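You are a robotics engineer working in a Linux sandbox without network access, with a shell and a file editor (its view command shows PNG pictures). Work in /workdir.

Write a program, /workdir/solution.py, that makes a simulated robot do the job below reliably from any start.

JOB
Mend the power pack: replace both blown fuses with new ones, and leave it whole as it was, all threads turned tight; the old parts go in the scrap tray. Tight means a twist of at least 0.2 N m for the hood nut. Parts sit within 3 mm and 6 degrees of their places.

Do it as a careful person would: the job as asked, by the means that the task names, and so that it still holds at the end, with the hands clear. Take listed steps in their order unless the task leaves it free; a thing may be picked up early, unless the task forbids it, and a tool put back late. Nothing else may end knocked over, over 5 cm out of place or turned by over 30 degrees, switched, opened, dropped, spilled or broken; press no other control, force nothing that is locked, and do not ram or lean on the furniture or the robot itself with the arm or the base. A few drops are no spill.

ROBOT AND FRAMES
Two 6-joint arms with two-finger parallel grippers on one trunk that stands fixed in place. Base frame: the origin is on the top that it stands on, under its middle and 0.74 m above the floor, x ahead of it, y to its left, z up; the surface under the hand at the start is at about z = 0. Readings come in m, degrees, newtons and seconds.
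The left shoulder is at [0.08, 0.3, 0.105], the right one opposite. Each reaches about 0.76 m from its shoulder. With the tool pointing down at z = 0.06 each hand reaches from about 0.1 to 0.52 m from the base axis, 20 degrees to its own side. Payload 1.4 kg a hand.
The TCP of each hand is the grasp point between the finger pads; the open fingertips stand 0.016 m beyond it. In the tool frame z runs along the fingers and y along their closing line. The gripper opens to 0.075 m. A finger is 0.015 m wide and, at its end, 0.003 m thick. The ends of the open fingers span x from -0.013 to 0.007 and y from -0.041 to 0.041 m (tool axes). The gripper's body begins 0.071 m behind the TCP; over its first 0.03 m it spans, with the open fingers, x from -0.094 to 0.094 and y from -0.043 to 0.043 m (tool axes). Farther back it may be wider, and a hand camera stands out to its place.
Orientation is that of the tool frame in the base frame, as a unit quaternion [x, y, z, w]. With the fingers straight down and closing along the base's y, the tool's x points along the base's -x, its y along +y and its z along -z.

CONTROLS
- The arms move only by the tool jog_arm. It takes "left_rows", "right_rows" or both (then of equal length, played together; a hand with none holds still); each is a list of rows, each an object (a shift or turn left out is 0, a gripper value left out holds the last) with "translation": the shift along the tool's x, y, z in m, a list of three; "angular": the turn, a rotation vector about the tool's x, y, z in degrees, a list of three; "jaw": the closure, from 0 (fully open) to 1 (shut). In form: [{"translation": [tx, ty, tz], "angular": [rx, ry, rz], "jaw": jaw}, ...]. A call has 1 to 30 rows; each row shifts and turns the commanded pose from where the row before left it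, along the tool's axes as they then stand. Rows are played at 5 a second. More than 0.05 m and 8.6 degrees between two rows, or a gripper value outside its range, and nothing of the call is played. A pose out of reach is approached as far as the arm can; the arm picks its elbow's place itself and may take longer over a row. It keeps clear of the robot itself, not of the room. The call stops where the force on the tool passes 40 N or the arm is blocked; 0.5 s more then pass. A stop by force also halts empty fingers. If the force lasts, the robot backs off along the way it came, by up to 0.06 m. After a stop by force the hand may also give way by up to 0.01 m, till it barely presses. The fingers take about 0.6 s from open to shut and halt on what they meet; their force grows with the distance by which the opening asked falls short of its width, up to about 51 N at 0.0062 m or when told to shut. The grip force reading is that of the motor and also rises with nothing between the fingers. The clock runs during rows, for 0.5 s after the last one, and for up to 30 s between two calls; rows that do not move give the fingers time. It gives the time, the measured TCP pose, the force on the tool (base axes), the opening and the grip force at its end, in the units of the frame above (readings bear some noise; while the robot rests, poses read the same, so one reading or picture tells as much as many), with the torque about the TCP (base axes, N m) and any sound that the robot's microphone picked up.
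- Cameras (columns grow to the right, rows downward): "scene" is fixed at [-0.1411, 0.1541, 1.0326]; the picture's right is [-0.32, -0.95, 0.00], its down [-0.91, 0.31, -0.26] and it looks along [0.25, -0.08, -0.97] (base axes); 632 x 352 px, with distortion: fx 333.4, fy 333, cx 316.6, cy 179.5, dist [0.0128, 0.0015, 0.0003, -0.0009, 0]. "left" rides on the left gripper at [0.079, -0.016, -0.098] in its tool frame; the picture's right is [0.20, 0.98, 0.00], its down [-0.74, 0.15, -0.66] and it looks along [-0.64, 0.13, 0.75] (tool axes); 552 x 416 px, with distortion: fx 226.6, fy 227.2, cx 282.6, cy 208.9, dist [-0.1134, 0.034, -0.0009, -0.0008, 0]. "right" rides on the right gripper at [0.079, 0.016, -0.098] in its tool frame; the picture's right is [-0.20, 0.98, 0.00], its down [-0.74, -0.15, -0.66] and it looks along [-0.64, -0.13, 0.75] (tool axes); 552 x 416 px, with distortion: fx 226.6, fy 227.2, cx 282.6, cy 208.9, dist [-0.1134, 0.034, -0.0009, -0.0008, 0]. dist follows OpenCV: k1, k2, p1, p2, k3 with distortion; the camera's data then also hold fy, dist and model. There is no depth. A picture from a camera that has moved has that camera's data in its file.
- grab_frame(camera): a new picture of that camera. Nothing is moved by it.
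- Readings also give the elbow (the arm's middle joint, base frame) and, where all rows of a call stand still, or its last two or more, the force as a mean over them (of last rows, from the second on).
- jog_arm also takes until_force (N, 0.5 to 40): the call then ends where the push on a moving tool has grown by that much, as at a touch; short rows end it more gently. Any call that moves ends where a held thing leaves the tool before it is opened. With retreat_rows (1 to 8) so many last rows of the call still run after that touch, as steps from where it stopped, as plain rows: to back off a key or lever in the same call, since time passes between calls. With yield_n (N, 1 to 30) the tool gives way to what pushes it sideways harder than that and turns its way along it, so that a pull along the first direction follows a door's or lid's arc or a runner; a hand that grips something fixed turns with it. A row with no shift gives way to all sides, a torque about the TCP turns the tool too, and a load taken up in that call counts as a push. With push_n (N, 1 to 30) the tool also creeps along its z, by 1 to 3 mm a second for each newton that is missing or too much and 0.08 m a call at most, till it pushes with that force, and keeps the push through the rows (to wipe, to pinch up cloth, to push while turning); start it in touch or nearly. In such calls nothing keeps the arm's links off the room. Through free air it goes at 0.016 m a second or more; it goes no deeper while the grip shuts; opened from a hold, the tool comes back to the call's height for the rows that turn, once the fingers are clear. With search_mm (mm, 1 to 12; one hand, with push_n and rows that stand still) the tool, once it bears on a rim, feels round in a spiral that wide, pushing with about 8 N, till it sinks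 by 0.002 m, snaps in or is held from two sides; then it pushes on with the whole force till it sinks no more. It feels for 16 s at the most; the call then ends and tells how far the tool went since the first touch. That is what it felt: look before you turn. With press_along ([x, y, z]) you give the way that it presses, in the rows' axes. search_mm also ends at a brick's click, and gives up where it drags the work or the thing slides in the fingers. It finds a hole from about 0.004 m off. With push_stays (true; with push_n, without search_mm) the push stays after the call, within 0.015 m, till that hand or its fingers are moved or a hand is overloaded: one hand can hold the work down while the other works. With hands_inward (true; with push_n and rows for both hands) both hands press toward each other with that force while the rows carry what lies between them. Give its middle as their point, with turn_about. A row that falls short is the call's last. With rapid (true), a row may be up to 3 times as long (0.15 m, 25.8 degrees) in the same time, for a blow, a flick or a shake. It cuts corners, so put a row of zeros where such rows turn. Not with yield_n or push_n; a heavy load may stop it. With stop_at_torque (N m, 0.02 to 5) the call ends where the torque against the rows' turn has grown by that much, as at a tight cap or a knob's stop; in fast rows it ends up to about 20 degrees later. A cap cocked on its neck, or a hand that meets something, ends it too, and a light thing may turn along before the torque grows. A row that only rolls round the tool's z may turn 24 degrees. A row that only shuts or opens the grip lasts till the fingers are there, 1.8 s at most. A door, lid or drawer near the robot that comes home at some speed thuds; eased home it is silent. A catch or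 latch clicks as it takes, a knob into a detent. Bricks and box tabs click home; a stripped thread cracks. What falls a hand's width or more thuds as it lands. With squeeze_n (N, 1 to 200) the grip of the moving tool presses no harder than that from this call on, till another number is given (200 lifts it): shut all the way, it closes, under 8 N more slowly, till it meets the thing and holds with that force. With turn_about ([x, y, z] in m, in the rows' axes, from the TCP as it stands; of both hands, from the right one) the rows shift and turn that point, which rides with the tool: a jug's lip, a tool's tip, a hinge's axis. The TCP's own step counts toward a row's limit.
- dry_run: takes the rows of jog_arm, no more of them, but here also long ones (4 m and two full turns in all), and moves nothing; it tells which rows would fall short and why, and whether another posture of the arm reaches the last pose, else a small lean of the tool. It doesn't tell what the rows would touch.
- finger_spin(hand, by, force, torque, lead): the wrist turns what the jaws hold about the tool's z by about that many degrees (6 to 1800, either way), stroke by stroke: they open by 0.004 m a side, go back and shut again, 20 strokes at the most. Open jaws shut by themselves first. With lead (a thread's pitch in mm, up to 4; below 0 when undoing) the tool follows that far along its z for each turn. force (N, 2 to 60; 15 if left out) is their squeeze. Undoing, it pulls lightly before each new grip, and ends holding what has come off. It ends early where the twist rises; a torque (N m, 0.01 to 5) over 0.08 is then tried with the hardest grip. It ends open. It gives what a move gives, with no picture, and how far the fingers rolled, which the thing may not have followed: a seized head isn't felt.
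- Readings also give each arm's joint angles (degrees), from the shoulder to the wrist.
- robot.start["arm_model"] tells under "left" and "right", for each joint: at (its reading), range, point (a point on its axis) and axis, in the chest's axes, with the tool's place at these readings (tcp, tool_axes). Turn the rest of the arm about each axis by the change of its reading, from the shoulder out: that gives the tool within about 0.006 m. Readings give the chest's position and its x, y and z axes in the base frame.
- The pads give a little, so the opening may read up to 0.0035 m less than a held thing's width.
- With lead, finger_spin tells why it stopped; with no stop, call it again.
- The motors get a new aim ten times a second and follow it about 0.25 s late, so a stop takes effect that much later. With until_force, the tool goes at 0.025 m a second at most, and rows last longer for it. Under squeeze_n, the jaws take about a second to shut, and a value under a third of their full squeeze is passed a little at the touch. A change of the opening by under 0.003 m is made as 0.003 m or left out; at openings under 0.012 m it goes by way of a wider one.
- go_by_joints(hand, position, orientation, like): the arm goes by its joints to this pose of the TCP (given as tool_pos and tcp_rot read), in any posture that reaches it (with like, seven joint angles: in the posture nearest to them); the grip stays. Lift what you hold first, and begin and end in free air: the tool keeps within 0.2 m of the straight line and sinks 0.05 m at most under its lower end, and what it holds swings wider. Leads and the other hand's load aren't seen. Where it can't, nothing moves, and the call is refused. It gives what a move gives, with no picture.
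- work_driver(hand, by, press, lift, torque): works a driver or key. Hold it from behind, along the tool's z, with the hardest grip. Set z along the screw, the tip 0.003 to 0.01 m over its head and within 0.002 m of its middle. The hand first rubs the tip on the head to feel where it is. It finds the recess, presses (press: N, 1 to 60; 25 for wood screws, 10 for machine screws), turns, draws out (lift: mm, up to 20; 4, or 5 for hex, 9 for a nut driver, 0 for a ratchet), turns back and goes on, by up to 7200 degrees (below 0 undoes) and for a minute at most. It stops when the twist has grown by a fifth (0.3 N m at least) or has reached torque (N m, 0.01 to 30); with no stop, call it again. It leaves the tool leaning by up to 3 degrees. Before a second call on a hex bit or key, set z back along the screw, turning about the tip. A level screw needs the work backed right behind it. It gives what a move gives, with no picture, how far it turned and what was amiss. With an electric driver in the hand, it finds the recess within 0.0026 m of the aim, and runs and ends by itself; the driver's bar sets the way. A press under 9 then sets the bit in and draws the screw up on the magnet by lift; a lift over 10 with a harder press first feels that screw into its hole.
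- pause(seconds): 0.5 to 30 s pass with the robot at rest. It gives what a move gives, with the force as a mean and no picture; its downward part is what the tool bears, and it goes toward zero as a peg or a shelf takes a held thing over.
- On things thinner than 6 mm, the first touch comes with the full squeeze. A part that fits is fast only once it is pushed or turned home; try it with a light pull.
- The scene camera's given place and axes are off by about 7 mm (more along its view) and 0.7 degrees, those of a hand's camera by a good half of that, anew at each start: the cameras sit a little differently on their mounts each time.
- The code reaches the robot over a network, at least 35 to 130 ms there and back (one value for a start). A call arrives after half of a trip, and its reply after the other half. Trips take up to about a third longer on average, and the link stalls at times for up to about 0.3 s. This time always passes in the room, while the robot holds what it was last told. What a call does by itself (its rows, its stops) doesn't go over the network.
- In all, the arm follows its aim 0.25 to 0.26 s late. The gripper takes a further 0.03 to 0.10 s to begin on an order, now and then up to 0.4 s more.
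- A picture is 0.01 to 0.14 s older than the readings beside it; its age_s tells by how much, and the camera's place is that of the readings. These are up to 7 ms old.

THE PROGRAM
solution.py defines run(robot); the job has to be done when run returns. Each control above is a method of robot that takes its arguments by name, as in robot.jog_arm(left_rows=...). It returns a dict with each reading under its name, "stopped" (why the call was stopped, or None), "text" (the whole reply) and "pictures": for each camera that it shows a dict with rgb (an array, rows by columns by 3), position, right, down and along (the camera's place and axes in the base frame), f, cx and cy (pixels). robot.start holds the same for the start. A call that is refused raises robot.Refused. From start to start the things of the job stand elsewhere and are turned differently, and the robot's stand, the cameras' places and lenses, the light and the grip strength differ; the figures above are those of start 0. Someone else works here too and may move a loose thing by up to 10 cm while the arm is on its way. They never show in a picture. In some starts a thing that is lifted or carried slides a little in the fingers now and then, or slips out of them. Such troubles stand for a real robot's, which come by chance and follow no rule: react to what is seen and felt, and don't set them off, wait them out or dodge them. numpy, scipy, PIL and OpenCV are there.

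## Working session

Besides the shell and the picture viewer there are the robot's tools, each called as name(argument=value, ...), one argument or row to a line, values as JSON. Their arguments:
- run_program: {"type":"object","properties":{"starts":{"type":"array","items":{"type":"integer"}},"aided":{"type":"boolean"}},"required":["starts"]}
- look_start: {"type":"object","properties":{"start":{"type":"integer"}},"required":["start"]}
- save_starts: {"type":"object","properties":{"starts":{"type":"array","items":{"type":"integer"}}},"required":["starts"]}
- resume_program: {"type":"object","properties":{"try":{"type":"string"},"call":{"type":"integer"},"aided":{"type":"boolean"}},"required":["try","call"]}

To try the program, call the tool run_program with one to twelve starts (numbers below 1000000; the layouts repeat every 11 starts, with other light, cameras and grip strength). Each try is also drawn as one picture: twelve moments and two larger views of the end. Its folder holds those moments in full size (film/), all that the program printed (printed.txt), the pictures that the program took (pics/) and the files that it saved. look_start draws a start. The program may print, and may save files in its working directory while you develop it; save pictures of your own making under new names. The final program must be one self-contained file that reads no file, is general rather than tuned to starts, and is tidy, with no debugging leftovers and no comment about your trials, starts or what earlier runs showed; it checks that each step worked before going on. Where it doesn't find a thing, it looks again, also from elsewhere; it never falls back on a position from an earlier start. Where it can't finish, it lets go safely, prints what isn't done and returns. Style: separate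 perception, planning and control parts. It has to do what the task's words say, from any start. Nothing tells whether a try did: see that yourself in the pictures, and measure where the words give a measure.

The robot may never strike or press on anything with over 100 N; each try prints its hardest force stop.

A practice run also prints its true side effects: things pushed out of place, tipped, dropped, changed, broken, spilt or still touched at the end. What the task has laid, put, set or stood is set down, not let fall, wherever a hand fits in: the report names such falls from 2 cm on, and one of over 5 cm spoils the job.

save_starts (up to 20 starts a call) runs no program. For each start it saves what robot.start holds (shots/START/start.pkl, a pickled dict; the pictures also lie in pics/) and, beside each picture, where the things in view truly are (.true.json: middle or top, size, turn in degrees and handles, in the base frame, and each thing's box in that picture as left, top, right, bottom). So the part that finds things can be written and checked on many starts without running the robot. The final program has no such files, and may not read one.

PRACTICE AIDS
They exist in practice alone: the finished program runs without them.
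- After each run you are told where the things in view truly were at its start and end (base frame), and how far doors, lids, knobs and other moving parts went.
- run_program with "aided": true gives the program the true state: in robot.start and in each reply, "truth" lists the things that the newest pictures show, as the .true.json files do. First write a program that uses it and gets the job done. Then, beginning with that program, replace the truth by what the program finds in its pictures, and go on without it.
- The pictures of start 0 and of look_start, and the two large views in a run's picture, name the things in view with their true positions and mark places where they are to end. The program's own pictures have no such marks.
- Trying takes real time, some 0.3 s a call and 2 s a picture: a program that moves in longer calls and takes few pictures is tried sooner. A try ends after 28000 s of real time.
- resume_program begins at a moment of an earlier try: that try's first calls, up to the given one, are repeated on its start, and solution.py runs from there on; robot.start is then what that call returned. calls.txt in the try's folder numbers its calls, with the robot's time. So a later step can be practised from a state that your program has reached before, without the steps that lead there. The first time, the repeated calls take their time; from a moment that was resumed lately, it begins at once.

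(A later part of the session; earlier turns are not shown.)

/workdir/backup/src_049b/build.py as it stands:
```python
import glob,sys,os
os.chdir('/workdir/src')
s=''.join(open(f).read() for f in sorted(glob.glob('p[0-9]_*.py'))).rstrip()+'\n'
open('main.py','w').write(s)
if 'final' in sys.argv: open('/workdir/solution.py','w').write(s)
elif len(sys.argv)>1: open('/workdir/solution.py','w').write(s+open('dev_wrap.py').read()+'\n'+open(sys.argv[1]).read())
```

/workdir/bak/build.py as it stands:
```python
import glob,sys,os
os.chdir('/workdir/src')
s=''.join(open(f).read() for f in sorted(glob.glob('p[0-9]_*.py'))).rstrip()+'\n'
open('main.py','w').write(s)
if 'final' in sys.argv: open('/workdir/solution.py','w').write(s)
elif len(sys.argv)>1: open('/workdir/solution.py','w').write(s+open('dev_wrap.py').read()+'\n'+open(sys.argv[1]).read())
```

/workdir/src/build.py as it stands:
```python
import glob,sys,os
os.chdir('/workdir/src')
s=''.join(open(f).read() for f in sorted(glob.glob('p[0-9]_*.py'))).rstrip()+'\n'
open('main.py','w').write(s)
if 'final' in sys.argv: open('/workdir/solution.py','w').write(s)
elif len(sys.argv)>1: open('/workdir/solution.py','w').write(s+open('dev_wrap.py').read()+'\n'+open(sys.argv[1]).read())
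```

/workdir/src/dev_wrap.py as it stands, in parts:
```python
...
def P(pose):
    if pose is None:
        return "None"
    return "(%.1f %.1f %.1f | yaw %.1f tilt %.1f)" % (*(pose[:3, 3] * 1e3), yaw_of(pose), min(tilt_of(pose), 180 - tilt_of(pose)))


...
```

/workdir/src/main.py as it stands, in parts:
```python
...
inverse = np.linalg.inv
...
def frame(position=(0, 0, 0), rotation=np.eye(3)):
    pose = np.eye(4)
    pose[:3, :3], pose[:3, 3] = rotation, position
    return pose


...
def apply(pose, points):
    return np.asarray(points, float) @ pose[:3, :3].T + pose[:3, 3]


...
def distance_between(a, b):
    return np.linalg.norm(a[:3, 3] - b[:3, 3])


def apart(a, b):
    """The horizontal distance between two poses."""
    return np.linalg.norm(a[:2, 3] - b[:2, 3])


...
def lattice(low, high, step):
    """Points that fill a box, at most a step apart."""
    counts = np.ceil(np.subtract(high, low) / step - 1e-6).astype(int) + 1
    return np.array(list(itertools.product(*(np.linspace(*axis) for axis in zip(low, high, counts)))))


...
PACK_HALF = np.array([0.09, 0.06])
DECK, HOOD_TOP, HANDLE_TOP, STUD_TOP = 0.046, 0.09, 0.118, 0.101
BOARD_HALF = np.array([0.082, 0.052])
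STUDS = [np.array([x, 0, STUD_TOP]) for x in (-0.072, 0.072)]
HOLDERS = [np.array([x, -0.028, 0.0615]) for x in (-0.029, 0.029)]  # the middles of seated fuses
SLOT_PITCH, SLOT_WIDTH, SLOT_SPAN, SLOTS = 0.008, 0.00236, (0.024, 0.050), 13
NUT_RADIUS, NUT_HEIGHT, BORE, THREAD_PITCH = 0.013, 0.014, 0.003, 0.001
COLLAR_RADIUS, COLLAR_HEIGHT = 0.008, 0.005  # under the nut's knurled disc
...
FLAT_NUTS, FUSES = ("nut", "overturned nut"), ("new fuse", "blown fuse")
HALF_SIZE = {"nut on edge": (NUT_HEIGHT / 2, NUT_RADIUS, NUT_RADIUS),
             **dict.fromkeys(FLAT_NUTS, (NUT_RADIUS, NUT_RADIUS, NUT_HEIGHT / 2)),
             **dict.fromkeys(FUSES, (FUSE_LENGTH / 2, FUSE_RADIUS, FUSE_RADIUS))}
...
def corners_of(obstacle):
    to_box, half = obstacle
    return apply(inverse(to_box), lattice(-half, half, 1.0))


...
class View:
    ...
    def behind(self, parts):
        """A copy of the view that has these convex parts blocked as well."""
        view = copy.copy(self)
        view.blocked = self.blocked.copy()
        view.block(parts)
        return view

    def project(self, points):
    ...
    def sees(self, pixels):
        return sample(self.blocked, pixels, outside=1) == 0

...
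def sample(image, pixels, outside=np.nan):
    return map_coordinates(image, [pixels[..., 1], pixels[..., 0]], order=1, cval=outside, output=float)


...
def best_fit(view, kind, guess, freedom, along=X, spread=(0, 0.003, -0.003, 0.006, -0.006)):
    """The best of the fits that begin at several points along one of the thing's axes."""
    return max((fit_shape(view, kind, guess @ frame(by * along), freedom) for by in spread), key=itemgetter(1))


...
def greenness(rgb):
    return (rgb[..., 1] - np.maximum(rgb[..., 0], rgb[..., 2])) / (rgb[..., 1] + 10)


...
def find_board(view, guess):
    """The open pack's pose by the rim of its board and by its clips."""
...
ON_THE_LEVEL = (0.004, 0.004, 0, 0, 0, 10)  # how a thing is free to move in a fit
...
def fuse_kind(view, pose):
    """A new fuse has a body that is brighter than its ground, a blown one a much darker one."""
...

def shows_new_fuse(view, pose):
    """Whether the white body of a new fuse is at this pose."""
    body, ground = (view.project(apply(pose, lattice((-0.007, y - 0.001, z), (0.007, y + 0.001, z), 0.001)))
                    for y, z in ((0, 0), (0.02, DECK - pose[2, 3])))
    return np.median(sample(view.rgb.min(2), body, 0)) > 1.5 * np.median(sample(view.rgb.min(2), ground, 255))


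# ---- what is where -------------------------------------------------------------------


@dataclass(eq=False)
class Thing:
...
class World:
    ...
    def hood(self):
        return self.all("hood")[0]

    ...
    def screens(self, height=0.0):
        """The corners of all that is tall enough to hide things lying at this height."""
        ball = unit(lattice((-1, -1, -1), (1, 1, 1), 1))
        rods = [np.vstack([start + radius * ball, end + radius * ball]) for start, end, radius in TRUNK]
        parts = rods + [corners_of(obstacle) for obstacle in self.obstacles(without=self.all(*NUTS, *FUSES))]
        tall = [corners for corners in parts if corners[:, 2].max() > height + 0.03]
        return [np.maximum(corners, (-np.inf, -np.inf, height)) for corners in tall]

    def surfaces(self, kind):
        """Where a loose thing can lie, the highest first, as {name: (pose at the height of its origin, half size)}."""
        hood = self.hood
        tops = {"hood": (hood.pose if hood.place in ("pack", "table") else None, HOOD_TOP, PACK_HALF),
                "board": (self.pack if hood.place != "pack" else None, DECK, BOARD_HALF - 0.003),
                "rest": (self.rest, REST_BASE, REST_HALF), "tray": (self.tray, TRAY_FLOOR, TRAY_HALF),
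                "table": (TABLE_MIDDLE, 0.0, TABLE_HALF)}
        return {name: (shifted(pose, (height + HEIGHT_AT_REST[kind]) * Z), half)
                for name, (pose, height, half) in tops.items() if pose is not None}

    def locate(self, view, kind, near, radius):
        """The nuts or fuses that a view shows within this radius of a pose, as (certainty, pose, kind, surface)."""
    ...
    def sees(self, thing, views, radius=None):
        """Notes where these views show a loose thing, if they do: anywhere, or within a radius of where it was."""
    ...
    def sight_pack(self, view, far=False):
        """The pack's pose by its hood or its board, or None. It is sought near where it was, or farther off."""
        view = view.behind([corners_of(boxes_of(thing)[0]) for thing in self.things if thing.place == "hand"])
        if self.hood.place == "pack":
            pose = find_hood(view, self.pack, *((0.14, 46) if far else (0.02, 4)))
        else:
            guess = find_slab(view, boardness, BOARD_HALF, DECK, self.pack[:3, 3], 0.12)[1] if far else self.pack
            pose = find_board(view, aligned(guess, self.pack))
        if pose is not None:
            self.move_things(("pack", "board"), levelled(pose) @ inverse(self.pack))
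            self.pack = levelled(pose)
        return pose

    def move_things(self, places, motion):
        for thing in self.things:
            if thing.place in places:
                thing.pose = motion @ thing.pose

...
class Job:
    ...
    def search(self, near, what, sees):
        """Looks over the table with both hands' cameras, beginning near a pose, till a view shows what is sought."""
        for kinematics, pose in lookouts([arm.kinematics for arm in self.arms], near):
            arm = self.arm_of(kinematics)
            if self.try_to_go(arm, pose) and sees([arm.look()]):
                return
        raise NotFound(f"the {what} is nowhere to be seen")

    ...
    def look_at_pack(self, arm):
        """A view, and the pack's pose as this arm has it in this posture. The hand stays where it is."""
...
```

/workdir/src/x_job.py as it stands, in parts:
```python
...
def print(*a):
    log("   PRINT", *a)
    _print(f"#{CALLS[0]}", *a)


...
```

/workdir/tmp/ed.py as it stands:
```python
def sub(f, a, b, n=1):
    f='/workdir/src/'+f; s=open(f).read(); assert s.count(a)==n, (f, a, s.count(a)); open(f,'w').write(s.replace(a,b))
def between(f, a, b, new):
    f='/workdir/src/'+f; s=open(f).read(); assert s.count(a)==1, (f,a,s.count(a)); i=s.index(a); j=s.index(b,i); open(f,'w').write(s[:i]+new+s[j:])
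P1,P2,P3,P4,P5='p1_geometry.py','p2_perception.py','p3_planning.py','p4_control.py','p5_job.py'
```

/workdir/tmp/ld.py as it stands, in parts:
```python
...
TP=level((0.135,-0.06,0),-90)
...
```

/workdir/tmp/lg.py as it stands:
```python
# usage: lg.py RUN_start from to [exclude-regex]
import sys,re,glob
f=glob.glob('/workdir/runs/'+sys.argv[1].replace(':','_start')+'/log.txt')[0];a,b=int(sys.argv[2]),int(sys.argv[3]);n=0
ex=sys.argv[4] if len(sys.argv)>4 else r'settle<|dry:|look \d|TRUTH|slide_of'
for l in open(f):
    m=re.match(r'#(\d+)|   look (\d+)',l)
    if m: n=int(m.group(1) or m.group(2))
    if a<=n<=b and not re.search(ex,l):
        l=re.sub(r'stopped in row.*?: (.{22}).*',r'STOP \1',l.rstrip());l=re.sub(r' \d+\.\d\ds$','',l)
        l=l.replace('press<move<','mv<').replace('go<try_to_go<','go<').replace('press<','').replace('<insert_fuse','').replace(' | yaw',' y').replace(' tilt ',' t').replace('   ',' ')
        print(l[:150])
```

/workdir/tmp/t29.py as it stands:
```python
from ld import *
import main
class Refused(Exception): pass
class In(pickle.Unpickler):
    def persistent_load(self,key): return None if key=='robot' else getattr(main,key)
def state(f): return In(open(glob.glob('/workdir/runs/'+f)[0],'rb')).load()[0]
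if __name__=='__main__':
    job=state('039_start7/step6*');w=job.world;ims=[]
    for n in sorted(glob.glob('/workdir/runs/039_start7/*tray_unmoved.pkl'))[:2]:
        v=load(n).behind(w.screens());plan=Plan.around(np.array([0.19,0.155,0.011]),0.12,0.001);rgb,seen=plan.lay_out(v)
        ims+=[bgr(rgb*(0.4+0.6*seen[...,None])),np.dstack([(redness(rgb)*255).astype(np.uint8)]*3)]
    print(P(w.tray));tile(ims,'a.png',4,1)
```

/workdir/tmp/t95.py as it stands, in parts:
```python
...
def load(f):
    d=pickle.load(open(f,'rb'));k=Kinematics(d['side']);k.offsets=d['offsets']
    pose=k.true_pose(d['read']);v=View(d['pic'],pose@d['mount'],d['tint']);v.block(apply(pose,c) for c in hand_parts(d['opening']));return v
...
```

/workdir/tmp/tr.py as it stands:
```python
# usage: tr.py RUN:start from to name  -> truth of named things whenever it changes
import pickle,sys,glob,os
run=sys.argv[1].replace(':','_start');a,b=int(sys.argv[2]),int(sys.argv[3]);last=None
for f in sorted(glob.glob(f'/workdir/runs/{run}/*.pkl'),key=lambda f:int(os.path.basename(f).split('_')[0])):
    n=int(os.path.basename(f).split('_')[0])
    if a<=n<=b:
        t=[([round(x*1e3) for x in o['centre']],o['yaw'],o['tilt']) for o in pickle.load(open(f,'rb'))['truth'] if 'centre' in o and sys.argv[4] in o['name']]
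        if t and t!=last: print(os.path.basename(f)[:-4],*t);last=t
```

View /workdir/tmp/a.png

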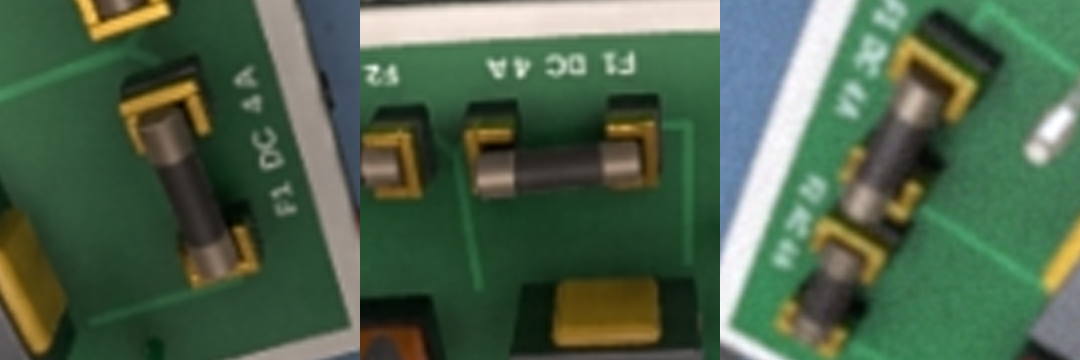

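```bash
cd /workdir; cat tmp/ed.py; cat > tmp/e1.py <<'E'
from ed import *
sub(P1,'''HOLDERS = [np.array([x, -0.028, 0.0615]) for x in (-0.029, 0.029)]  # the middles of seated fuses
''','''HOLDERS = [np.array([x, -0.028, 0.0615]) for x in (-0.029, 0.029)]  # the middles of seated fuses
CLIP_TOP, CLIP_ROW_HALF = 0.0625, np.array([0.04, 0.004])  # where a fuse can lie without being pushed in
''')
sub(P2,'''        hood = self.hood
        tops = {"hood": (hood.pose if hood.place in ("pack", "table") else None, HOOD_TOP, PACK_HALF),
                "board": (self.pack if hood.place != "pack" else None, DECK, BOARD_HALF - 0.003),
''','''        hood, is_open = self.hood, self.hood.place != "pack"
        tops = {"hood": (hood.pose if hood.place in ("pack", "table") else None, HOOD_TOP, PACK_HALF),
                "clips": (self.pack @ frame(HOLDERS[0] * Y) if is_open else None, CLIP_TOP, CLIP_ROW_HALF),
                "board": (self.pack if is_open else None, DECK, BOARD_HALF - 0.003),
''')
sub(P2,'''            if thing.place in places:
''','''            if thing.place in places:
''')
sub(P2,'''self.move_things(("pack", "board"), ''','''self.move_things(("pack", "clips", "board"), ''')
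E
PYTHONPATH=/workdir/tmp python3 tmp/e1.py; cd src; python3 build.py; cd ../tmp; cat > t121.py <<'E'
from t29 import *
for run,a,b in (('053_start74',240,320),('053_start75',425,500)):
    job=state(run+'/step6*');w=job.world
    for f in sorted(glob.glob(f'/workdir/runs/{run}/*.pkl')):
        n=int(os.path.basename(f).split('_')[0])
        if a<=n<=b:
            v=load(f);t=time.time()
            s=w.locate(v,'blown fuse',v.pose,0.28)
            print(run,v.name,[('%.2f'%c,P(p),su) for c,p,k,su in s if su in('clips','board')],'%.1f'%(time.time()-t))
E
python3 t121.py
```

```text
def sub(f, a, b, n=1):
    f='/workdir/src/'+f; s=open(f).read(); assert s.count(a)==n, (f, a, s.count(a)); open(f,'w').write(s.replace(a,b))
def between(f, a, b, new):
    f='/workdir/src/'+f; s=open(f).read(); assert s.count(a)==1, (f,a,s.count(a)); i=s.index(a); j=s.index(b,i); open(f,'w').write(s[:i]+new+s[j:])
P1,P2,P3,P4,P5='p1_geometry.py','p2_perception.py','p3_planning.py','p4_control.py','p5_job.py'
053_start74 242_r_search [('0.61', '(103.8 -85.5 67.5 | yaw 88.7 tilt 0.0)', 'clips')] 2.9
053_start74 245_r_search [] 2.0
053_start74 248_r_search [('0.36', '(107.4 -27.3 67.5 | yaw 86.6 tilt 0.0)', 'clips'), ('0.36', '(108.4 -90.2 67.5 | yaw 95.1 tilt 0.0)', 'clips'), ('0.44', '(103.5 -24.8 51.0 | yaw 87.3 tilt 0.0)', 'board')] 2.2
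053_start74 251_r_search [] 1.0
053_start74 254_r_search [] 2.8
053_start74 274_l_search [('0.54', '(98.6 -92.5 51.0 | yaw 90.0 tilt 0.0)', 'board'), ('0.60', '(100.4 -40.6 51.0 | yaw 83.1 tilt 0.0)', 'board')] 2.6
053_start74 277_l_close_in [('0.61', '(104.2 -83.3 67.5 | yaw 89.9 tilt 0.0)', 'clips'), ('0.58', '(106.0 -102.0 51.0 | yaw 90.0 tilt 0.0)', 'board')] 2.0
053_start74 283_r_search [('0.66', '(104.6 -85.7 67.5 | yaw 88.6 tilt 0.0)', 'clips')] 3.1
053_start74 286_r_search [] 2.1
053_start74 289_r_search [] 1.3
053_start74 292_r_search [('0.37', '(106.4 -32.1 67.5 | yaw 87.0 tilt 0.0)', 'clips'), ('0.41', '(102.7 -26.5 51.0 | yaw 87.8 tilt 0.0)', 'board')] 2.1
053_start74 295_r_search [] 2.4
053_start74 313_r_search [('0.40', '(104.8 -38.6 67.5 | yaw 87.0 tilt 0.0)', 'clips'), ('0.51', '(102.4 -20.7 51.0 | yaw 88.0 tilt 0.0)', 'board'), ('0.16', '(100.8 -33.5 51.0 | yaw 116.4 tilt 0.0)', 'board')] 1.8
053_start74 318_l_close_in [('0.53', '(104.1 -83.4 67.5 | yaw 88.6 tilt 0.0)', 'clips'), ('0.16', '(94.3 -9.7 51.0 | yaw 2.6 tilt 0.0)', 'board')] 2.0
053_start75 429_r_search [('0.55', '(107.4 -31.0 67.5 | yaw 91.0 tilt 0.0)', 'clips'), ('0.52', '(107.1 -88.1 67.5 | yaw 91.4 tilt 0.0)', 'clips')] 2.9
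053_start75 432_r_search [('0.49', '(108.8 -90.9 67.5 | yaw 90.7 tilt 0.0)', 'clips')] 2.2
053_start75 435_r_search [('0.43', '(109.8 -36.5 67.5 | yaw 89.6 tilt 0.0)', 'clips')] 2.7
053_start75 438_r_search [] 1.2
053_start75 441_r_search [] 3.7
053_start75 461_l_search [('0.62', '(106.8 -25.9 67.5 | yaw 89.3 tilt 0.0)', 'clips'), ('0.39', '(105.6 -78.1 67.5 | yaw 98.0 tilt 0.0)', 'clips'), ('0.54', '(101.8 -42.4 51.0 | yaw 80.4 tilt 0.0)', 'board'), ('0.55', '(104.1 -93.8 51.0 | yaw 91.2 tilt 0.0)', 'board')] 2.6
053_start75 464_l_close_in [('0.43', '(107.0 -84.7 67.5 | yaw 101.6 tilt 0.0)', 'clips'), ('0.55', '(108.9 -104.0 51.0 | yaw 93.5 tilt 0.0)', 'board')] 2.1
053_start75 468_l_close_in [('0.35', '(110.0 -103.4 51.0 | yaw 93.0 tilt 0.0)', 'board')] 2.4
053_start75 474_r_search [('0.47', '(107.1 -88.5 67.5 | yaw 91.5 tilt 0.0)', 'clips')] 2.9
053_start75 477_r_search [('0.51', '(108.0 -93.3 67.5 | yaw 91.0 tilt 0.0)', 'clips')] 2.4
053_start75 480_r_search [('0.39', '(109.2 -33.9 67.5 | yaw 89.4 tilt 0.0)', 'clips')] 2.6
053_start75 483_r_search [] 1.0
053_start75 486_r_search [] 3.4
```

```bash
cd /workdir; python3 tmp/lg.py 053:67 440 900 'settle<|dry:|look \d|TRUTH|slide_of|detour|play<' | cut -c1-220 | awk '{k=$0; if(k==p){n++}else{if(n)print "   x" n+1; n=0; print}; p=k}' | head -70; python3 tmp/tr.py 053:67 400 900 "new fuse" | cut -c1-250; cat tmp/t115.py
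```

```text
 best_fit new fuse moved [ 0.  -0.3 -0. ] 0.81
 PRINT Trying to fit the second new fuse: LET FALL new fuse at (47.8 97.3 56.6 y -118.8 t4.9).
 sees new fuse False None (47.8 97.3 56.6 y -118.8 t4.9)
   x60
 PRINT Trying to fit the second new fuse: the new fuse is nowhere to be seen.
 sees new fuse False None (47.8 97.3 56.6 y -118.8 t4.9)
   x30
 sees new fuse True table (330.2 -48.8 5.0 y -140.5 t0.0)
 approach -> ('right', Grasp(width=0.01, gap=0.006, yaw=180, lean=20, roll=0, offset=-0.014))
 sees new fuse True table (327.5 -49.9 5.0 y -128.4 t0.0)
 sees new fuse True table (327.8 -51.4 5.0 y -128.3 t0.0)
 sees new fuse True table (327.5 -51.6 5.0 y -128.1 t0.0)
 touch -> -0.9
 best_fit new fuse moved [ 0.2  0.  -0. ] 1
 touch -> -1.7
 sees new fuse True table (262.9 -99.8 5.0 y -89.7 t0.0)
 approach -> ('right', Grasp(width=0.01, gap=0.007, yaw=180, lean=0, roll=0, offset=0))
 sees new fuse True table (262.0 -98.2 5.0 y -89.8 t0.0)
 sees new fuse True table (261.6 -97.2 5.0 y -89.6 t0.0)
 sees new fuse True table (260.9 -97.9 5.0 y -89.4 t0.0)
 touch -> -1.9
 best_fit new fuse moved [-0.2  0. 0. ] 1
401_r_look_at_pack ([13, 94, 15], 46.0, 0) ([107, -87, 76], -90.0, 27)
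412_r_look_at_pack ([13, 94, 15], 46.0, 0) ([107, -89, 61], -90.0, 26)
441_l_take_hold ([14, 94, 15], 47.0, 0) ([107, -89, 61], -90.0, 26)
452_l_search ([322, -52, 5], 52.0, 152) ([107, -89, 61], -90.0, 26)
872_r_take_hold ([323, -52, 5], 52.0, 160) ([107, -89, 61], -90.0, 26)
884_r_set_down ([255, -98, 5], 90.0, 155) ([107, -89, 61], -90.0, 26)
900_r_take_hold ([255, -98, 5], 90.0, 157) ([107, -89, 61], -90.0, 26)
from t29 import *
job=state('053_start67/step9*');w=job.world
pt=np.array((0.328,-0.051,0.005));ims=[];lab=[]
for f in sorted(glob.glob('/workdir/runs/053_start67/*search.pkl')):
    n=int(os.path.basename(f)[:3])
    if not 450<n<860: continue
    v=load(f);u=v.project(pt)
    if not(10<u[0]<540 and 10<u[1]<400 and v.sees(u[None])[0]): continue
    vb=v.behind(w.screens());
    sp=spot_fuses(vb,pt,0.03)
    r=find_fuses(vb,'new fuse',pt,0.03)
    print(v.name,'d %.2f horiz %.2f'%(np.linalg.norm(v.eye-pt),np.linalg.norm((v.eye-pt)[:2])),'screened',not vb.sees(u[None])[0],[(round(float(s),2),fuse_kind(vb,p)) for s,p in sp][:3],[round(float(x[0]),2) for x in r])
    im,M=crop(vb,pt,40,3);ims.append(im);lab.append(v.name)
tile(ims[:32],'a.png',8,1,lab)
```

```bash
cd /workdir/tmp; cat > t122.py <<'E'
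from t29 import *
import collections
rows=[]
def test(v,w,kind,holder):
    guess=w.pack@frame(holder+0.006*Z)
    vb=v.behind(w.screens(0.0625))
    if v.sees(v.project(corners_of((inverse(guess),np.array(HALF_SIZE[kind]))))).mean()<0.7 or apart(guess,v.pose)>0.28: return None
    if vb.sees(v.project(corners_of((inverse(guess),np.array(HALF_SIZE[kind]))))).mean()<0.7: return None
    pose,share=best_fit(vb,kind,guess,ON_THE_LEVEL,spread=(0,))
    body = lattice((-0.006, -0.002, 0), (0.006, 0.002, 0), 0.001)
    g=np.median(greenness(np.stack([sample(v.rgb[...,i],v.project(apply(pose,body)),0) for i in range(3)],-1)))
    return share,fuse_kind(vb,pose),g,pose
for run,st,a,b in (('053_start74',6,240,400),('053_start75',6,425,560),('053_start67',9,450,700),('053_start73',9,450,700),('053_start66',8,400,700)):
    g=glob.glob(f'/workdir/runs/{run}/step{st}*')
    if not g: print('no',run);continue
    job=state(run+f'/step{st}*');w=job.world
    for f in sorted(glob.glob(f'/workdir/runs/{run}/*search.pkl')):
        n=int(os.path.basename(f).split('_')[0])
        if a<=n<=b:
            v=load(f);out=[]
            for holder in HOLDERS:
                for kind in FUSES:
                    r=test(v,w,kind,holder)
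                    if r: out.append('%s %.2f %-5s g%.2f'%(kind[0],r[0],str(r[1])[:3],r[2]))
                out.append('|')
            if len(out)>2: print(run[-2:],v.name,'d%.2f'%distance_between(v.pose,w.pack@frame(HOLDERS[0]*[0,1,1])),*out)
E
python3 t122.py 2>&1 | cut -c1-170 | awk 'NR%2==0' | head -80
```

```text
74 245_r_search d0.24 | n 0.45 Non   g-0.09 b 0.65 blo   g-0.09 |
74 251_r_search d0.26 | n 0.48 Non   g-0.08 b 0.55 Non   g0.11 |
74 274_l_search d0.27 n 0.45 blo   g-0.04 b 0.66 blo   g-0.12 | n 0.57 blo   g-0.08 b 0.50 blo   g-0.07 |
74 286_r_search d0.24 | n 0.52 blo   g-0.08 b 0.64 blo   g-0.08 |
74 292_r_search d0.21 n 0.68 blo   g-0.10 b 0.58 blo   g-0.10 | |
74 313_r_search d0.26 n 0.60 blo   g-0.11 b 0.48 blo   g-0.11 | n 0.59 Non   g-0.13 b 0.42 Non   g-0.13 |
74 327_r_search d0.21 n 0.66 blo   g-0.10 b 0.56 blo   g-0.11 | |
74 333_r_search d0.23 n 0.68 Non   g-0.08 b 0.64 Non   g-0.08 | n 0.43 Non   g-0.02 b 0.40 Non   g0.27 |
74 356_l_search d0.27 n 0.47 blo   g-0.01 b 0.70 blo   g-0.08 | n 0.38 blo   g-0.02 b 0.50 blo   g-0.04 |
74 369_r_search d0.21 n 0.69 Non   g-0.09 b 0.68 Non   g-0.09 | n 0.48 blo   g-0.10 b 0.69 blo   g-0.10 |
74 375_r_search d0.21 n 0.70 blo   g-0.10 b 0.62 blo   g-0.11 | |
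74 381_r_search d0.23 n 0.65 Non   g-0.08 b 0.41 Non   g0.34 | n 0.67 Non   g-0.09 b 0.39 Non   g0.26 |
75 432_r_search d0.23 | n 0.52 blo   g-0.05 b 0.67 blo   g-0.05 |
75 438_r_search d0.25 | n 0.44 blo   g-0.05 b 0.50 blo   g0.15 |
75 461_l_search d0.26 n 0.66 blo   g-0.05 b 0.42 blo   g-0.04 | n 0.68 blo   g-0.07 b 0.48 blo   g-0.07 |
75 477_r_search d0.23 | n 0.47 blo   g-0.05 b 0.65 Non   g-0.05 |
75 483_r_search d0.25 | n 0.51 blo   g-0.05 b 0.56 blo   g-0.05 |
75 504_r_search d0.25 n 0.67 blo   g-0.06 b 0.48 blo   g-0.06 | n 0.46 blo   g-0.07 b 0.51 blo   g-0.07 |
75 512_l_search d0.26 n 0.58 blo   g-0.05 b 0.48 blo   g-0.04 | n 0.59 blo   g-0.07 b 0.52 blo   g-0.07 |
75 524_r_search d0.23 | n 0.53 blo   g-0.05 b 0.66 blo   g-0.05 |
75 530_r_search d0.20 n 0.79 blo   g-0.06 b 0.62 blo   g-0.06 | |
75 551_r_search d0.25 n 0.53 blo   g-0.07 b 0.44 blo   g-0.08 | n 0.56 blo   g-0.09 b 0.48 Non   g-0.09 |
75 559_l_search d0.27 n 0.67 blo   g-0.04 b 0.47 blo   g-0.05 | n 0.57 blo   g-0.07 b 0.39 blo   g-0.07 |
67 476_l_search d0.32 | n 0.78 new   g0.00 b 0.57 new   g0.00 |
67 485_l_search d0.26 n 0.31 blo   g0.20 b 0.52 blo   g0.19 | |
67 494_r_search d0.25 n 0.50 blo   g0.28 b 0.52 blo   g0.27 | n 0.57 new   g-0.01 b 0.60 new   g-0.03 |
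67 500_r_search d0.20 n 0.54 blo   g0.32 b 0.60 Non   g0.31 | n 0.65 new   g-0.06 b 0.78 new   g-0.06 |
67 510_l_search d0.28 n 0.47 blo   g0.27 b 0.55 blo   g0.25 | n 0.44 new   g0.00 b 0.55 new   g0.00 |
67 556_r_search d0.29 n 0.52 Non   g0.28 b 0.44 blo   g0.25 | n 0.48 new   g-0.02 b 0.38 new   g-0.02 |
67 565_r_search d0.25 n 0.56 blo   g-0.05 b 0.34 blo   g-0.06 | n 0.59 new   g-0.04 b 0.40 new   g-0.04 |
67 599_l_search d0.29 | n 0.60 new   g-0.00 b 0.56 new   g-0.00 |
67 623_r_search d0.21 n 0.62 Non   g0.25 b 0.38 blo   g0.25 | n 0.74 new   g-0.03 b 0.50 new   g-0.03 |
67 638_r_search d0.24 | n 0.56 new   g-0.06 b 0.67 new   g-0.06 |
67 670_r_search d0.31 n 0.54 new   g-0.07 b 0.57 new   g-0.07 | n 0.50 new   g-0.07 b 0.59 new   g-0.01 |
73 523_r_search d0.24 n 0.48 new   g0.00 b 0.52 new   g0.00 | n 0.49 blo   g0.18 b 0.57 blo   g0.19 |
66 443_r_search d0.26 n 0.45 new   g-0.02 b 0.45 new   g-0.02 | n 0.36 blo   g0.08 b 0.28 blo   g0.21 |
66 452_r_search d0.21 n 0.75 new   g-0.01 b 0.49 new   g-0.01 | |
66 461_r_search d0.20 n 0.68 new   g-0.02 b 0.63 new   g-0.02 | n 0.31 Non   g0.24 b 0.34 Non   g0.24 |
66 470_r_search d0.27 n 0.72 new   g0.00 b 0.63 new   g0.00 | n 0.55 Non   g0.31 b 0.44 Non   g0.30 |
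66 497_r_search d0.25 n 0.66 new   g-0.01 b 0.69 new   g-0.01 | n 0.48 Non   g0.20 b 0.57 Non   g0.20 |
66 517_l_search d0.26 n 0.52 new   g-0.02 b 0.41 new   g-0.02 | n 0.45 blo   g-0.02 b 0.54 blo   g-0.01 |
66 536_r_search d0.21 n 0.70 new   g-0.01 b 0.62 new   g-0.01 | n 0.40 Non   g0.20 b 0.36 Non   g0.20 |
66 550_r_search d0.32 | n 0.32 new   g-0.01 b 0.36 new   g0.00 |
66 584_l_search d0.34 n 0.49 new   g-0.01 b 0.51 new   g-0.03 | |
66 593_l_search d0.32 n 0.53 new   g0.00 b 0.57 new   g-0.00 | n 0.41 Non   g0.30 b 0.43 blo   g0.22 |
66 626_l_search d0.25 n 0.62 new   g-0.02 b 0.59 new   g-0.02 | n 0.57 blo   g-0.01 b 0.70 blo   g0.18 |
66 664_l_search d0.34 n 0.34 new   g-0.00 b 0.56 new   g-0.03 | |
```

```bash
cd /workdir; cat > tmp/e2.py <<'E'
from ed import *
sub(P1,'''CLIP_TOP, CLIP_ROW_HALF = 0.0625, np.array([0.04, 0.004])  # where a fuse can lie without being pushed in
''','')
sub(P2,'''        hood, is_open = self.hood, self.hood.place != "pack"
        tops = {"hood": (hood.pose if hood.place in ("pack", "table") else None, HOOD_TOP, PACK_HALF),
                "clips": (self.pack @ frame(HOLDERS[0] * Y) if is_open else None, CLIP_TOP, CLIP_ROW_HALF),
                "board": (self.pack if is_open else None, DECK, BOARD_HALF - 0.003),
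''','''        hood = self.hood
        tops = {"hood": (hood.pose if hood.place in ("pack", "table") else None, HOOD_TOP, PACK_HALF),
                "board": (self.pack if hood.place != "pack" else None, DECK, BOARD_HALF - 0.003),
''')
E
PYTHONPATH=/workdir/tmp python3 tmp/e2.py; cd src; python3 build.py; cd ../tmp; cat > t123.py <<'E'
from t29 import *
from multiprocessing import Pool
def one(args):
    run,st,f,kind=args
    w=state(run+f'/step{st}_*').world;v=load(f)
    return run,v.name,kind,[(c,p,k,su) for c,p,k,su in w.locate(v,kind,v.pose,0.28) if c>0.25],[(t['name'],t['centre']) for t in v.truth if 'centre' in t]
jobs=[]
for run,st,a,b,kind in (('053_start67',9,450,660,'new fuse'),('053_start66',9,430,660,'new fuse'),('053_start74',6,240,400,'blown fuse'),('053_start75',6,425,560,'blown fuse')):
    if not glob.glob(f'/workdir/runs/{run}/step{st}_*'): st-=1
    jobs+=[(run,st,f,kind) for f in sorted(glob.glob(f'/workdir/runs/{run}/*search.pkl')) if a<=int(os.path.basename(f).split('_')[0])<=b]
print(len(jobs))
pickle.dump(Pool(2).map(one,jobs,4),open('t123.p','wb'))
E
time python3 t123.py; cat > t124.py <<'E'
from ld import *
R=pickle.load(open('t123.p','rb'))
for run in sorted({r[0] for r in R}):
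    cl=[]
    rs=[r for r in R if r[0]==run]
    T={(n,tuple(np.round(c,2))) for r in rs for n,c in r[4] if 'fuse' in n and 'rest' not in n}
    print(run,len(rs),T)
    for r in rs:
        for c,p,k,su in r[3]:
            for x in cl:
                if apart(x[0],p)<0.02 and x[1]==su: x[2].append(c);break
            else: cl.append([p,su,[c]])
    for p,su,cs in cl: print('   ',(p[:3,3]*1e3).round(),su,np.round(sorted(cs)[::-1][:12],2))
E
python3 t124.py
```

```text
147
053_start66 52 {('blown fuse', (np.float64(0.19), np.float64(0.14), np.float64(0.01))), ('blown fuse', (np.float64(0.19), np.float64(0.18), np.float64(0.01))), ('new fuse', (np.float64(-0.35), np.float64(-0.21), np.float64(-0.74))), ('new fuse', (np.float64(0.11), np.float64(-0.03), np.float64(0.06)))}
    [39. 44.  5.] table [0.31 0.31]
    [108. -22.  51.] board [0.75 0.74 0.67 0.67 0.64 0.64 0.63 0.62 0.58 0.54 0.48 0.46]
    [  68. -198.    5.] table [0.27]
    [  47. -198.    5.] table [0.27]
    [ 376. -434.    5.] table [0.27]
    [  87. -131.   51.] board [0.43 0.4 ]
    [ 113. -132.   51.] board [0.3]
    [89. 71.  5.] table [0.45]
    [118.  71.   5.] table [0.34]
    [89.  7. 51.] board [0.3]
    [183.  17.  51.] board [0.26]
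    [271. 266.   5.] table [0.31]
    [ 92. -79.  51.] board [0.27]
    [329.   1.   5.] table [0.38 0.37]
    [343.  43.   5.] table [0.33]
    [349.  63.   5.] table [0.33]
    [358.  87.   5.] table [0.28]
    [364. 107.   5.] table [0.29 0.28]
    [388. 201.   5.] table [0.59 0.37]
    [370. 146.   5.] table [0.26 0.26]
    [106. -45.  51.] board [0.6  0.33]
    [ 32. -54.   5.] table [0.28 0.26]
053_start67 49 {('new fuse', (np.float64(0.32), np.float64(-0.05), np.float64(0.0))), ('blown fuse', (np.float64(0.2), np.float64(0.14), np.float64(0.01))), ('blown fuse', (np.float64(0.2), np.float64(0.18), np.float64(0.01))), ('new fuse', (np.float64(0.11), np.float64(-0.09), np.float64(0.06)))}
    [ 63. 206.   5.] table [0.29]
    [ 42. -48.   5.] table [0.37 0.32 0.29]
    [115. -98.  51.] board [0.77 0.69 0.61 0.59 0.59 0.58 0.56 0.56 0.56 0.52 0.51 0.5 ]
    [49. 19.  5.] table [0.28 0.27]
    [332. -47.   5.] table [0.47 0.44 0.39 0.39 0.37 0.36 0.35 0.32 0.31 0.28 0.26]
    [189.  17.  51.] board [0.27]
    [26. 49.  5.] table [0.39 0.36 0.29 0.28 0.25]
    [102.  17.  51.] board [0.38 0.28]
    [ 21. -52.   5.] table [0.29]
    [120. -76.  51.] board [0.39 0.38 0.26]
    [ 96. -83.  51.] board [0.26]
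    [119.  68.   5.] table [0.31]
    [95. 67.  5.] table [0.29]
    [ 54. -17.   5.] table [0.27]
053_start74 24 {('new fuse', (np.float64(-0.04), np.float64(0.13), np.float64(0.0))), ('blown fuse', (np.float64(0.11), np.float64(-0.09), np.float64(0.06))), ('new fuse', (np.float64(0.25), np.float64(-0.07), np.float64(0.0))), ('blown fuse', (np.float64(0.11), np.float64(-0.03), np.float64(0.07)))}
    [107. -81.  51.] board [0.68 0.65 0.64 0.64 0.54 0.53 0.5  0.45]
    [104. -25.  51.] board [0.6  0.54 0.51 0.45 0.44 0.42 0.41]
    [140. 150.   9.] tray [0.25]
    [102. -48.  51.] board [0.43]
053_start75 22 {('blown fuse', (np.float64(0.11), np.float64(-0.09), np.float64(0.06))), ('new fuse', (np.float64(-0.04), np.float64(0.12), np.float64(0.0))), ('new fuse', (np.float64(-0.02), np.float64(0.16), np.float64(0.0))), ('blown fuse', (np.float64(0.11), np.float64(-0.03), np.float64(0.07)))}
    [110. -83.  51.] board [0.71 0.6  0.56 0.55 0.54 0.52 0.5  0.28]
    [106. -25.  51.] board [0.57 0.56 0.55 0.54 0.52 0.52 0.46 0.44 0.37]
    [135. 176.   9.] tray [0.32 0.3  0.3  0.3  0.29 0.28]
    [105. -52.  51.] board [0.26]
real	3m18.944s
user	6m26.362s
sys	0m0.331s
```

```bash
cd /workdir; for s in 69 70 75; do echo "== $s"; grep -n -B9 "slipped out" runs/053_start$s/log.txt | grep -v "dry:\|look \|TRUTH" | sed -e 's/stopped in row/STOP/' | cut -c1-250; done
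```

```text
== 69
222-#202 r play<press<press 3 (129.4 -126.5 117.3 y-172 t0.7) lag 0.3 0.0 -0.2 / 0.0 Fz 0.4 Tz -0.04 w24.5 g30  
223-#203 r play<release<regrip 1 (129.0 -126.5 117.2 y-172 t0.7) lag 0.7 0.0 -0.1 / 0.0 Fz 0.2 Tz -0.03 w39.7 g0  
224-#204 r play<swing<regrip 14 (128.4 -127.9 116.7 y-52 t0.3) lag 0.5 -0.7 -0.7 / -0.2 Fz 0.2 Tz 0.01 w39.7 g0  
225-#205 r play<grip<regrip 1 (129.3 -127.4 116.8 y-52 t0.2) lag -0.4 -1.2 -0.8 / 0.1 Fz 1.0 Tz -0.05 w24.5 g30  
226-#206 r play<swing<stroke 14 (129.6 -126.3 117.3 y-172 t0.7) lag -0.7 -2.2 -1.5 / 0.3 Fz -0.7 Tz -0.04 w24.5 g30  
227-#207 r play<press<press 4 (129.1 -127.6 127.0 y-172 t0.6) lag 0.5 1.2 1.4 / -0.1 Fz -1.2 Tz -0.01 w24.5 g31  
228-#208 r play<press<press 2 (128.0 -128.4 146.4 y-172 t0.6) lag 1.0 0.8 0.6 / 0.0 Fz -1.1 Tz -0.05 w24.5 g30  
229-#210 r play<go<try_to_go 21 (218.4 -220.7 68.7 y30 t0.5) lag 1.6 0.7 0.4 / -0.5 Fz -1.6 Tz 0.04 w24.5 g30  
230-#211 r play<press<press 3 (218.2 -221.2 33.4 y30 t0.4) lag 1.8 1.3 -2.3 / 0.0 Fz 0.1 Tz 0.02 w0.0 g0 STOP 3 (right hand): the held thing left the tool; the commanded pose is now the measured one 
231:   PRINT Trying to take the second nut off: the nut slipped out of the fingers.
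--
341-   touch -> -1.3 0.01s
342-#304 r play<settle<touch_down 1 (255.1 -161.2 14.6 y81 t0.2) lag 0.6 0.1 -1.2 / -0.1 Fz -0.7 Tz 0.02 w41.8 g0  
343-#305 r play<settle<touch_down 1 (256.1 -162.1 14.3 y81 t0.3) lag -0.4 0.4 -1.1 / -0.2 Fz 1.2 Tz -0.04 w41.8 g0  
344-#306 r play<settle<touch_down 1 (255.1 -161.6 14.0 y81 t0.2) lag -0.3 -0.1 -0.8 / -0.3 Fz -1.0 Tz 0.02 w41.8 g0  
345-#307 r play<grip<take_hold 1 (255.0 -161.3 13.9 y81 t0.2) lag -0.2 -0.4 -0.7 / -0.2 Fz -1.0 Tz 0.04 w24.8 g30  
347-   best_fit nut on edge moved [ 0. -0.  0.] 0.99
348-   slide_of_held -> 0.0 0.18s
349-#309 r play<press<press 5 (255.3 -160.9 54.9 y81 t0.3) lag -0.1 -0.4 -1.0 / -0.2 Fz 0.4 Tz -0.01 w0.0 g28 STOP 5 (right hand): the held thing left the tool; the commanded pose is now the measured one 
350:   PRINT Trying to take the second nut off: the nut on edge slipped out of the fingers.
--
1019-   touch -> -0.7 0.01s
1020-#835 r play<settle<touch_down 1 (202.8 -247.1 16.5 y59 t29.6) lag -1.0 0.2 -0.5 / 0.1 Fz -0.2 Tz 0.0 w41.5 g0  
1021-#836 r play<settle<touch_down 1 (202.8 -246.6 16.8 y59 t29.8) lag -1.8 -0.4 -0.6 / 0.0 Fz 0.1 Tz 0.05 w41.5 g0  
1022-#837 r play<settle<touch_down 1 (202.3 -247.0 16.8 y59 t29.8) lag -1.8 -0.5 -0.7 / 0.1 Fz 0.7 Tz 0.02 w41.5 g0  
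1023-#838 r play<grip<take_hold 1 (201.4 -248.0 16.6 y59 t30.0) lag -0.6 0.5 -0.5 / -0.3 Fz 0.3 Tz -0.02 w24.5 g31  
1025-   best_fit nut on edge moved [ 1.4  0.  -5.3] 0.53
1026-   slide_of_held -> 5.4 0.21s
1027-#840 r play<press<press 5 (211.9 -231.6 49.1 y60 t30.2) lag -0.3 0.8 2.1 / -0.1 Fz -0.1 Tz 0.01 w0.0 g37 STOP 5 (right hand): the held thing left the tool; the commanded pose is now the measured one 
1028:   PRINT Trying to screw the second nut tight: the nut on edge slipped out of the fingers.
--
1171-#959 r play<settle<touch_down 1 (275.6 -146.9 15.4 y88 t29.9) lag 2.6 -1.2 -0.1 / 0.0 Fz 0.8 Tz -0.02 w41.5 g0  
1172-#960 r play<settle<touch_down 1 (276.0 -147.7 15.5 y88 t29.8) lag 2.1 -0.8 0.0 / 0.2 Fz 0.9 Tz 0.0 w41.5 g0  
1173-#961 r play<settle<touch_down 1 (276.1 -147.6 15.4 y88 t30.0) lag 2.2 -0.6 0.3 / 0.3 Fz 1.4 Tz -0.04 w41.5 g0  
1174-#962 r play<settle<touch_down 1 (277.5 -148.2 15.6 y89 t30.2) lag 0.7 0.2 0.2 / 0.1 Fz 0.4 Tz -0.05 w41.5 g0  
1175-#963 r play<grip<take_hold 1 (278.7 -148.9 15.8 y89 t30.2) lag -0.5 0.9 -0.0 / -0.1 Fz 1.5 Tz -0.03 w24.5 g31  
1177-   best_fit overturned nut moved [-0.5  0.  -0.3] 1.02
1178-   slide_of_held -> 0.6 0.19s
1179-#965 r play<press<press 4 (281.6 -132.8 48.3 y89 t30.4) lag -2.5 3.9 2.1 / 0.1 Fz -0.1 Tz 0.04 w0.0 g40 STOP 4 (right hand): the held thing left the tool; the commanded pose is now the measured one 
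1180:   PRINT Trying to screw the second nut tight: the overturned nut slipped out of the fingers.
== 70
169-#152 l play<settle<touch_down 1 (275.9 154.5 13.3 y27 t0.2) lag -0.3 -0.6 -1.1 / 0.2 Fz -1.6 Tz -0.02 w41.8 g0  
170-#153 l play<grip<take_hold 1 (276.0 154.9 13.5 y27 t0.2) lag -0.4 -1.0 -1.3 / 0.1 Fz -0.1 Tz 0.0 w24.7 g28  
172-   best_fit overturned nut moved [-0.8 -0.   0. ] 0.64
173-   slide_of_held -> 0.8 0.19s
174-#155 l play<press<press 5 (276.1 155.3 52.3 y27 t0.3) lag -0.1 -0.2 1.2 / -0.0 Fz -0.5 Tz 0.01 w24.7 g28  
175-#157 l play<go<try_to_go 5 (319.2 239.8 66.1 y0 t0.1) lag -0.5 0.2 -0.1 / -0.1 Fz -1.4 Tz 0.01 w24.7 g28  
176-#158 l play<press<press 3 (319.8 239.4 30.7 y0 t0.2) lag -1.1 0.6 -2.7 / -0.1 Fz 0.1 Tz -0.01 w24.7 g28  
177-#159 l play<press<press 3 (318.9 239.4 22.0 y0 t0.1) lag -0.2 0.6 -3.0 / -0.1 Fz -0.7 Tz 0.01 w13.1 g28 STOP 3 (left hand): the held thing left the tool; the commanded pose is now the measured one 
178:   PRINT Trying to take the first nut off: the overturned nut slipped out of the fingers.
--
203-#180 l play<settle<touch_down 1 (320.8 238.1 14.3 y20 t29.9) lag -2.0 -1.1 -0.2 / -0.1 Fz 1.5 Tz -0.04 w42.1 g0  
204-#181 l play<settle<touch_down 1 (320.8 236.9 14.7 y20 t29.9) lag -2.3 -0.2 -0.5 / 0.1 Fz -0.1 Tz -0.02 w42.1 g0  
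205-#182 l play<settle<touch_down 1 (319.8 237.2 14.4 y20 t29.7) lag -1.3 0.1 -0.5 / 0.1 Fz 0.8 Tz 0.01 w42.1 g0  
206-#183 l play<grip<take_hold 1 (319.2 237.4 14.5 y20 t30.0) lag -0.7 -0.1 -0.6 / -0.0 Fz 0.4 Tz 0.0 w24.8 g28  
208-   best_fit overturned nut moved [ 0.6 -0.   0. ] 0.93
209-   slide_of_held -> 0.6 0.16s
210-#185 l play<press<press 5 (336.8 244.1 45.8 y18 t23.7) lag 1.1 0.0 3.3 / 0.2 Fz -0.6 Tz 0.03 w24.8 g29  
211-#187 l play<go<try_to_go 12 (290.3 290.5 47.7 y-10 t30.8) lag -8.9 11.5 2.8 / -9.8 Fz 0.1 Tz -0.01 w0.0 g33 STOP 9 (left hand): the held thing left the tool; the commanded pose is now the measured one 
212:   PRINT Trying to take the first nut off: the nut on edge slipped out of the fingers.
== 75
117-#106 l play<press<press 3 (134.7 14.5 115.1 y39 t1.3) lag 0.4 -0.8 10.5 / 0.1 Fz -10.4 Tz -0.01 w24.4 g30  
118-#107 l play<press<press 3 (135.3 13.6 115.0 y39 t0.6) lag -0.1 -0.0 -0.5 / -0.0 Fz 1.0 Tz -0.01 w24.4 g30  
119-#108 l play<release<regrip 1 (134.8 13.9 114.4 y39 t0.5) lag 0.4 -0.4 0.1 / -0.0 Fz 0.4 Tz -0.01 w40.4 g0  
120-#109 l play<swing<regrip 13 (132.6 14.4 115.2 y169 t0.3) lag 0.7 -1.1 0.6 / -0.1 Fz -2.4 Tz 0.02 w40.4 g0  
121-#110 l play<grip<regrip 1 (131.7 12.0 115.3 y169 t0.5) lag 1.7 1.2 0.3 / 0.2 Fz 0.9 Tz -0.01 w24.6 g31  
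122-#111 l play<swing<stroke 13 (136.8 14.8 114.7 y39 t0.6) lag -3.5 -1.4 1.1 / 0.2 Fz 0.1 Tz -0.04 w24.6 g30  
123-#112 l play<press<press 3 (137.6 16.5 122.3 y39 t0.9) lag -1.0 -1.7 3.5 / -0.1 Fz -0.4 Tz 0.04 w24.6 g30  
124-#113 l play<press<press 2 (137.5 17.8 140.9 y39 t1.1) lag -0.1 -1.5 1.4 / 0.1 Fz -1.9 Tz -0.01 w24.6 g30  
125-#115 l play<go<try_to_go 12 (236.9 68.9 124.0 y22 t0.7) lag 110.7 132.0 -55.9 / -21.9 Fz -0.6 Tz 0.03 w0.0 g40 STOP 5 (left hand): the held thing left the tool; the commanded pose is now the measured one thud
126:   PRINT Trying to take the first nut off: the nut slipped out of the fingers.
--
150-   touch -> -0.5 0.01s
151-#136 l play<settle<touch_down 1 (245.1 93.2 15.0 y-18 t10.3) lag -1.2 0.6 -0.5 / 0.0 Fz 0.1 Tz -0.02 w42.0 g0  
152-#137 l play<settle<touch_down 1 (244.3 93.8 15.2 y-18 t10.3) lag -1.5 0.6 -0.8 / 0.0 Fz 1.2 Tz 0.0 w42.0 g0  
153-#138 l play<grip<take_hold 1 (243.5 94.9 14.8 y-18 t10.0) lag -0.7 -0.5 -0.3 / 0.1 Fz 0.8 Tz -0.01 w24.6 g26  
155-   best_fit overturned nut moved [0.3 0.  0. ] 0.54
156-   slide_of_held -> 0.3 0.16s
157-#140 l play<press<press 5 (237.2 97.7 50.8 y-18 t9.6) lag -0.5 -0.7 3.5 / -0.0 Fz -0.8 Tz -0.02 w24.4 g31  
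158-#142 l play<go<try_to_go 7 (330.0 199.9 67.7 y-0 t10.1) lag -0.2 0.2 -1.9 / 0.2 Fz -0.2 Tz -0.02 w0.0 g40 STOP 7 (left hand): the held thing left the tool; the commanded pose is now the measured one 
159:   PRINT Trying to take the first nut off: the overturned nut slipped out of the fingers.
```

```bash
cd /workdir; cat > tmp/e3.py <<'E'
from ed import *
between(P2,'def shows_new_fuse(view, pose):','\n\n# ---- what is where','''def shows_fuse(view, seat):
    """Whether a fuse hides the green board between a holder's clips."""
    body = view.project(apply(seat, lattice((-0.005, -0.001, 0.002), (0.005, 0.001, 0.002), 0.001)))
    return np.median(sample(greenness(view.rgb), body, 1)) < 0.1
''')
sub(P2,'''# ---- what is where -------------------------------------------------------------------


''','''# ---- what is where -------------------------------------------------------------------

''')
E
PYTHONPATH=/workdir/tmp python3 tmp/e3.py; cd src; python3 build.py; cd ../tmp; cat > t125.py <<'E'
from t29 import *
from multiprocessing import Pool
def one(run):
    out=[]
    if not glob.glob(run+'/step6_*'): return out
    w=state(run.split('/')[-1]+'/step6_*').world
    n0=int(glob.glob(run+'/step6_*')[0].split('_')[-1][:-2])
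    g=glob.glob(run+'/step10_*');n1=int(g[0].split('_')[-1][:-2]) if g else 9999
    for f in sorted(glob.glob(run+'/*look_at_pack.pkl')):
        n=int(os.path.basename(f).split('_')[0])
        if not n0<n<=n1: continue
        v=load(f)
        if v.d['opening']<0.015: continue
        pack=find_board(v,w.pack)
        if pack is None: continue
        for h in HOLDERS:
            seat=pack@frame(h)
            body = v.project(apply(seat, lattice((-0.005, -0.001, 0.002), (0.005, 0.001, 0.002), 0.001)))
            if v.sees(body).mean()<0.9: continue
            tp=apply(TP,h)
            there=[t['name'] for t in v.truth if 'fuse' in t['name'] and 'centre' in t and np.linalg.norm(t['centre']-tp)<0.012]
            out.append((there[0] if there else 'empty', apart(v.tool,seat)<0.02, float(np.median(sample(greenness(v.rgb), body, 1))),f))
    return out
runs=sorted(glob.glob('/workdir/runs/053_*')+glob.glob('/workdir/runs/049_*')+glob.glob('/workdir/runs/048_*'))
R=sum(Pool(2).map(one,runs),[])
for k in ('empty','new fuse','blown fuse'):
    for under in (True,False):
        a=sorted((r[2],r[3][14:]) for r in R if r[0]==k and r[1]==under)
        if a: print(k,under,len(a),np.percentile([x[0] for x in a],[0,5,50,95,100]).round(2),a[0][1],a[-1][1])
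E
time python3 t125.py
```

```text
empty True 6 [-0.05 -0.05 -0.05 -0.03 -0.03] 053_start71/270_l_look_at_pack.pkl 053_start71/323_l_look_at_pack.pkl
empty False 77 [-0.06 -0.    0.26  0.33  0.37] 053_start71/248_l_look_at_pack.pkl 049_start56/242_l_look_at_pack.pkl
new fuse True 43 [-0.09 -0.08 -0.02 -0.01 -0.  ] 049_start63/301_r_look_at_pack.pkl 049_start58/341_l_look_at_pack.pkl
new fuse False 19 [-0.05 -0.05 -0.02 -0.01 -0.  ] 048_start50/523_r_look_at_pack.pkl 049_start56/458_l_look_at_pack.pkl
blown fuse True 100 [-0.07 -0.07 -0.05 -0.03 -0.02] 049_start57/246_l_look_at_pack.pkl 049_start58/250_l_look_at_pack.pkl
blown fuse False 50 [-0.08 -0.07 -0.05 -0.04 -0.02] 049_start55/221_l_look_at_pack.pkl 049_start58/226_l_look_at_pack.pkl
real	0m25.137s
user	0m32.339s
sys	0m0.605s
```

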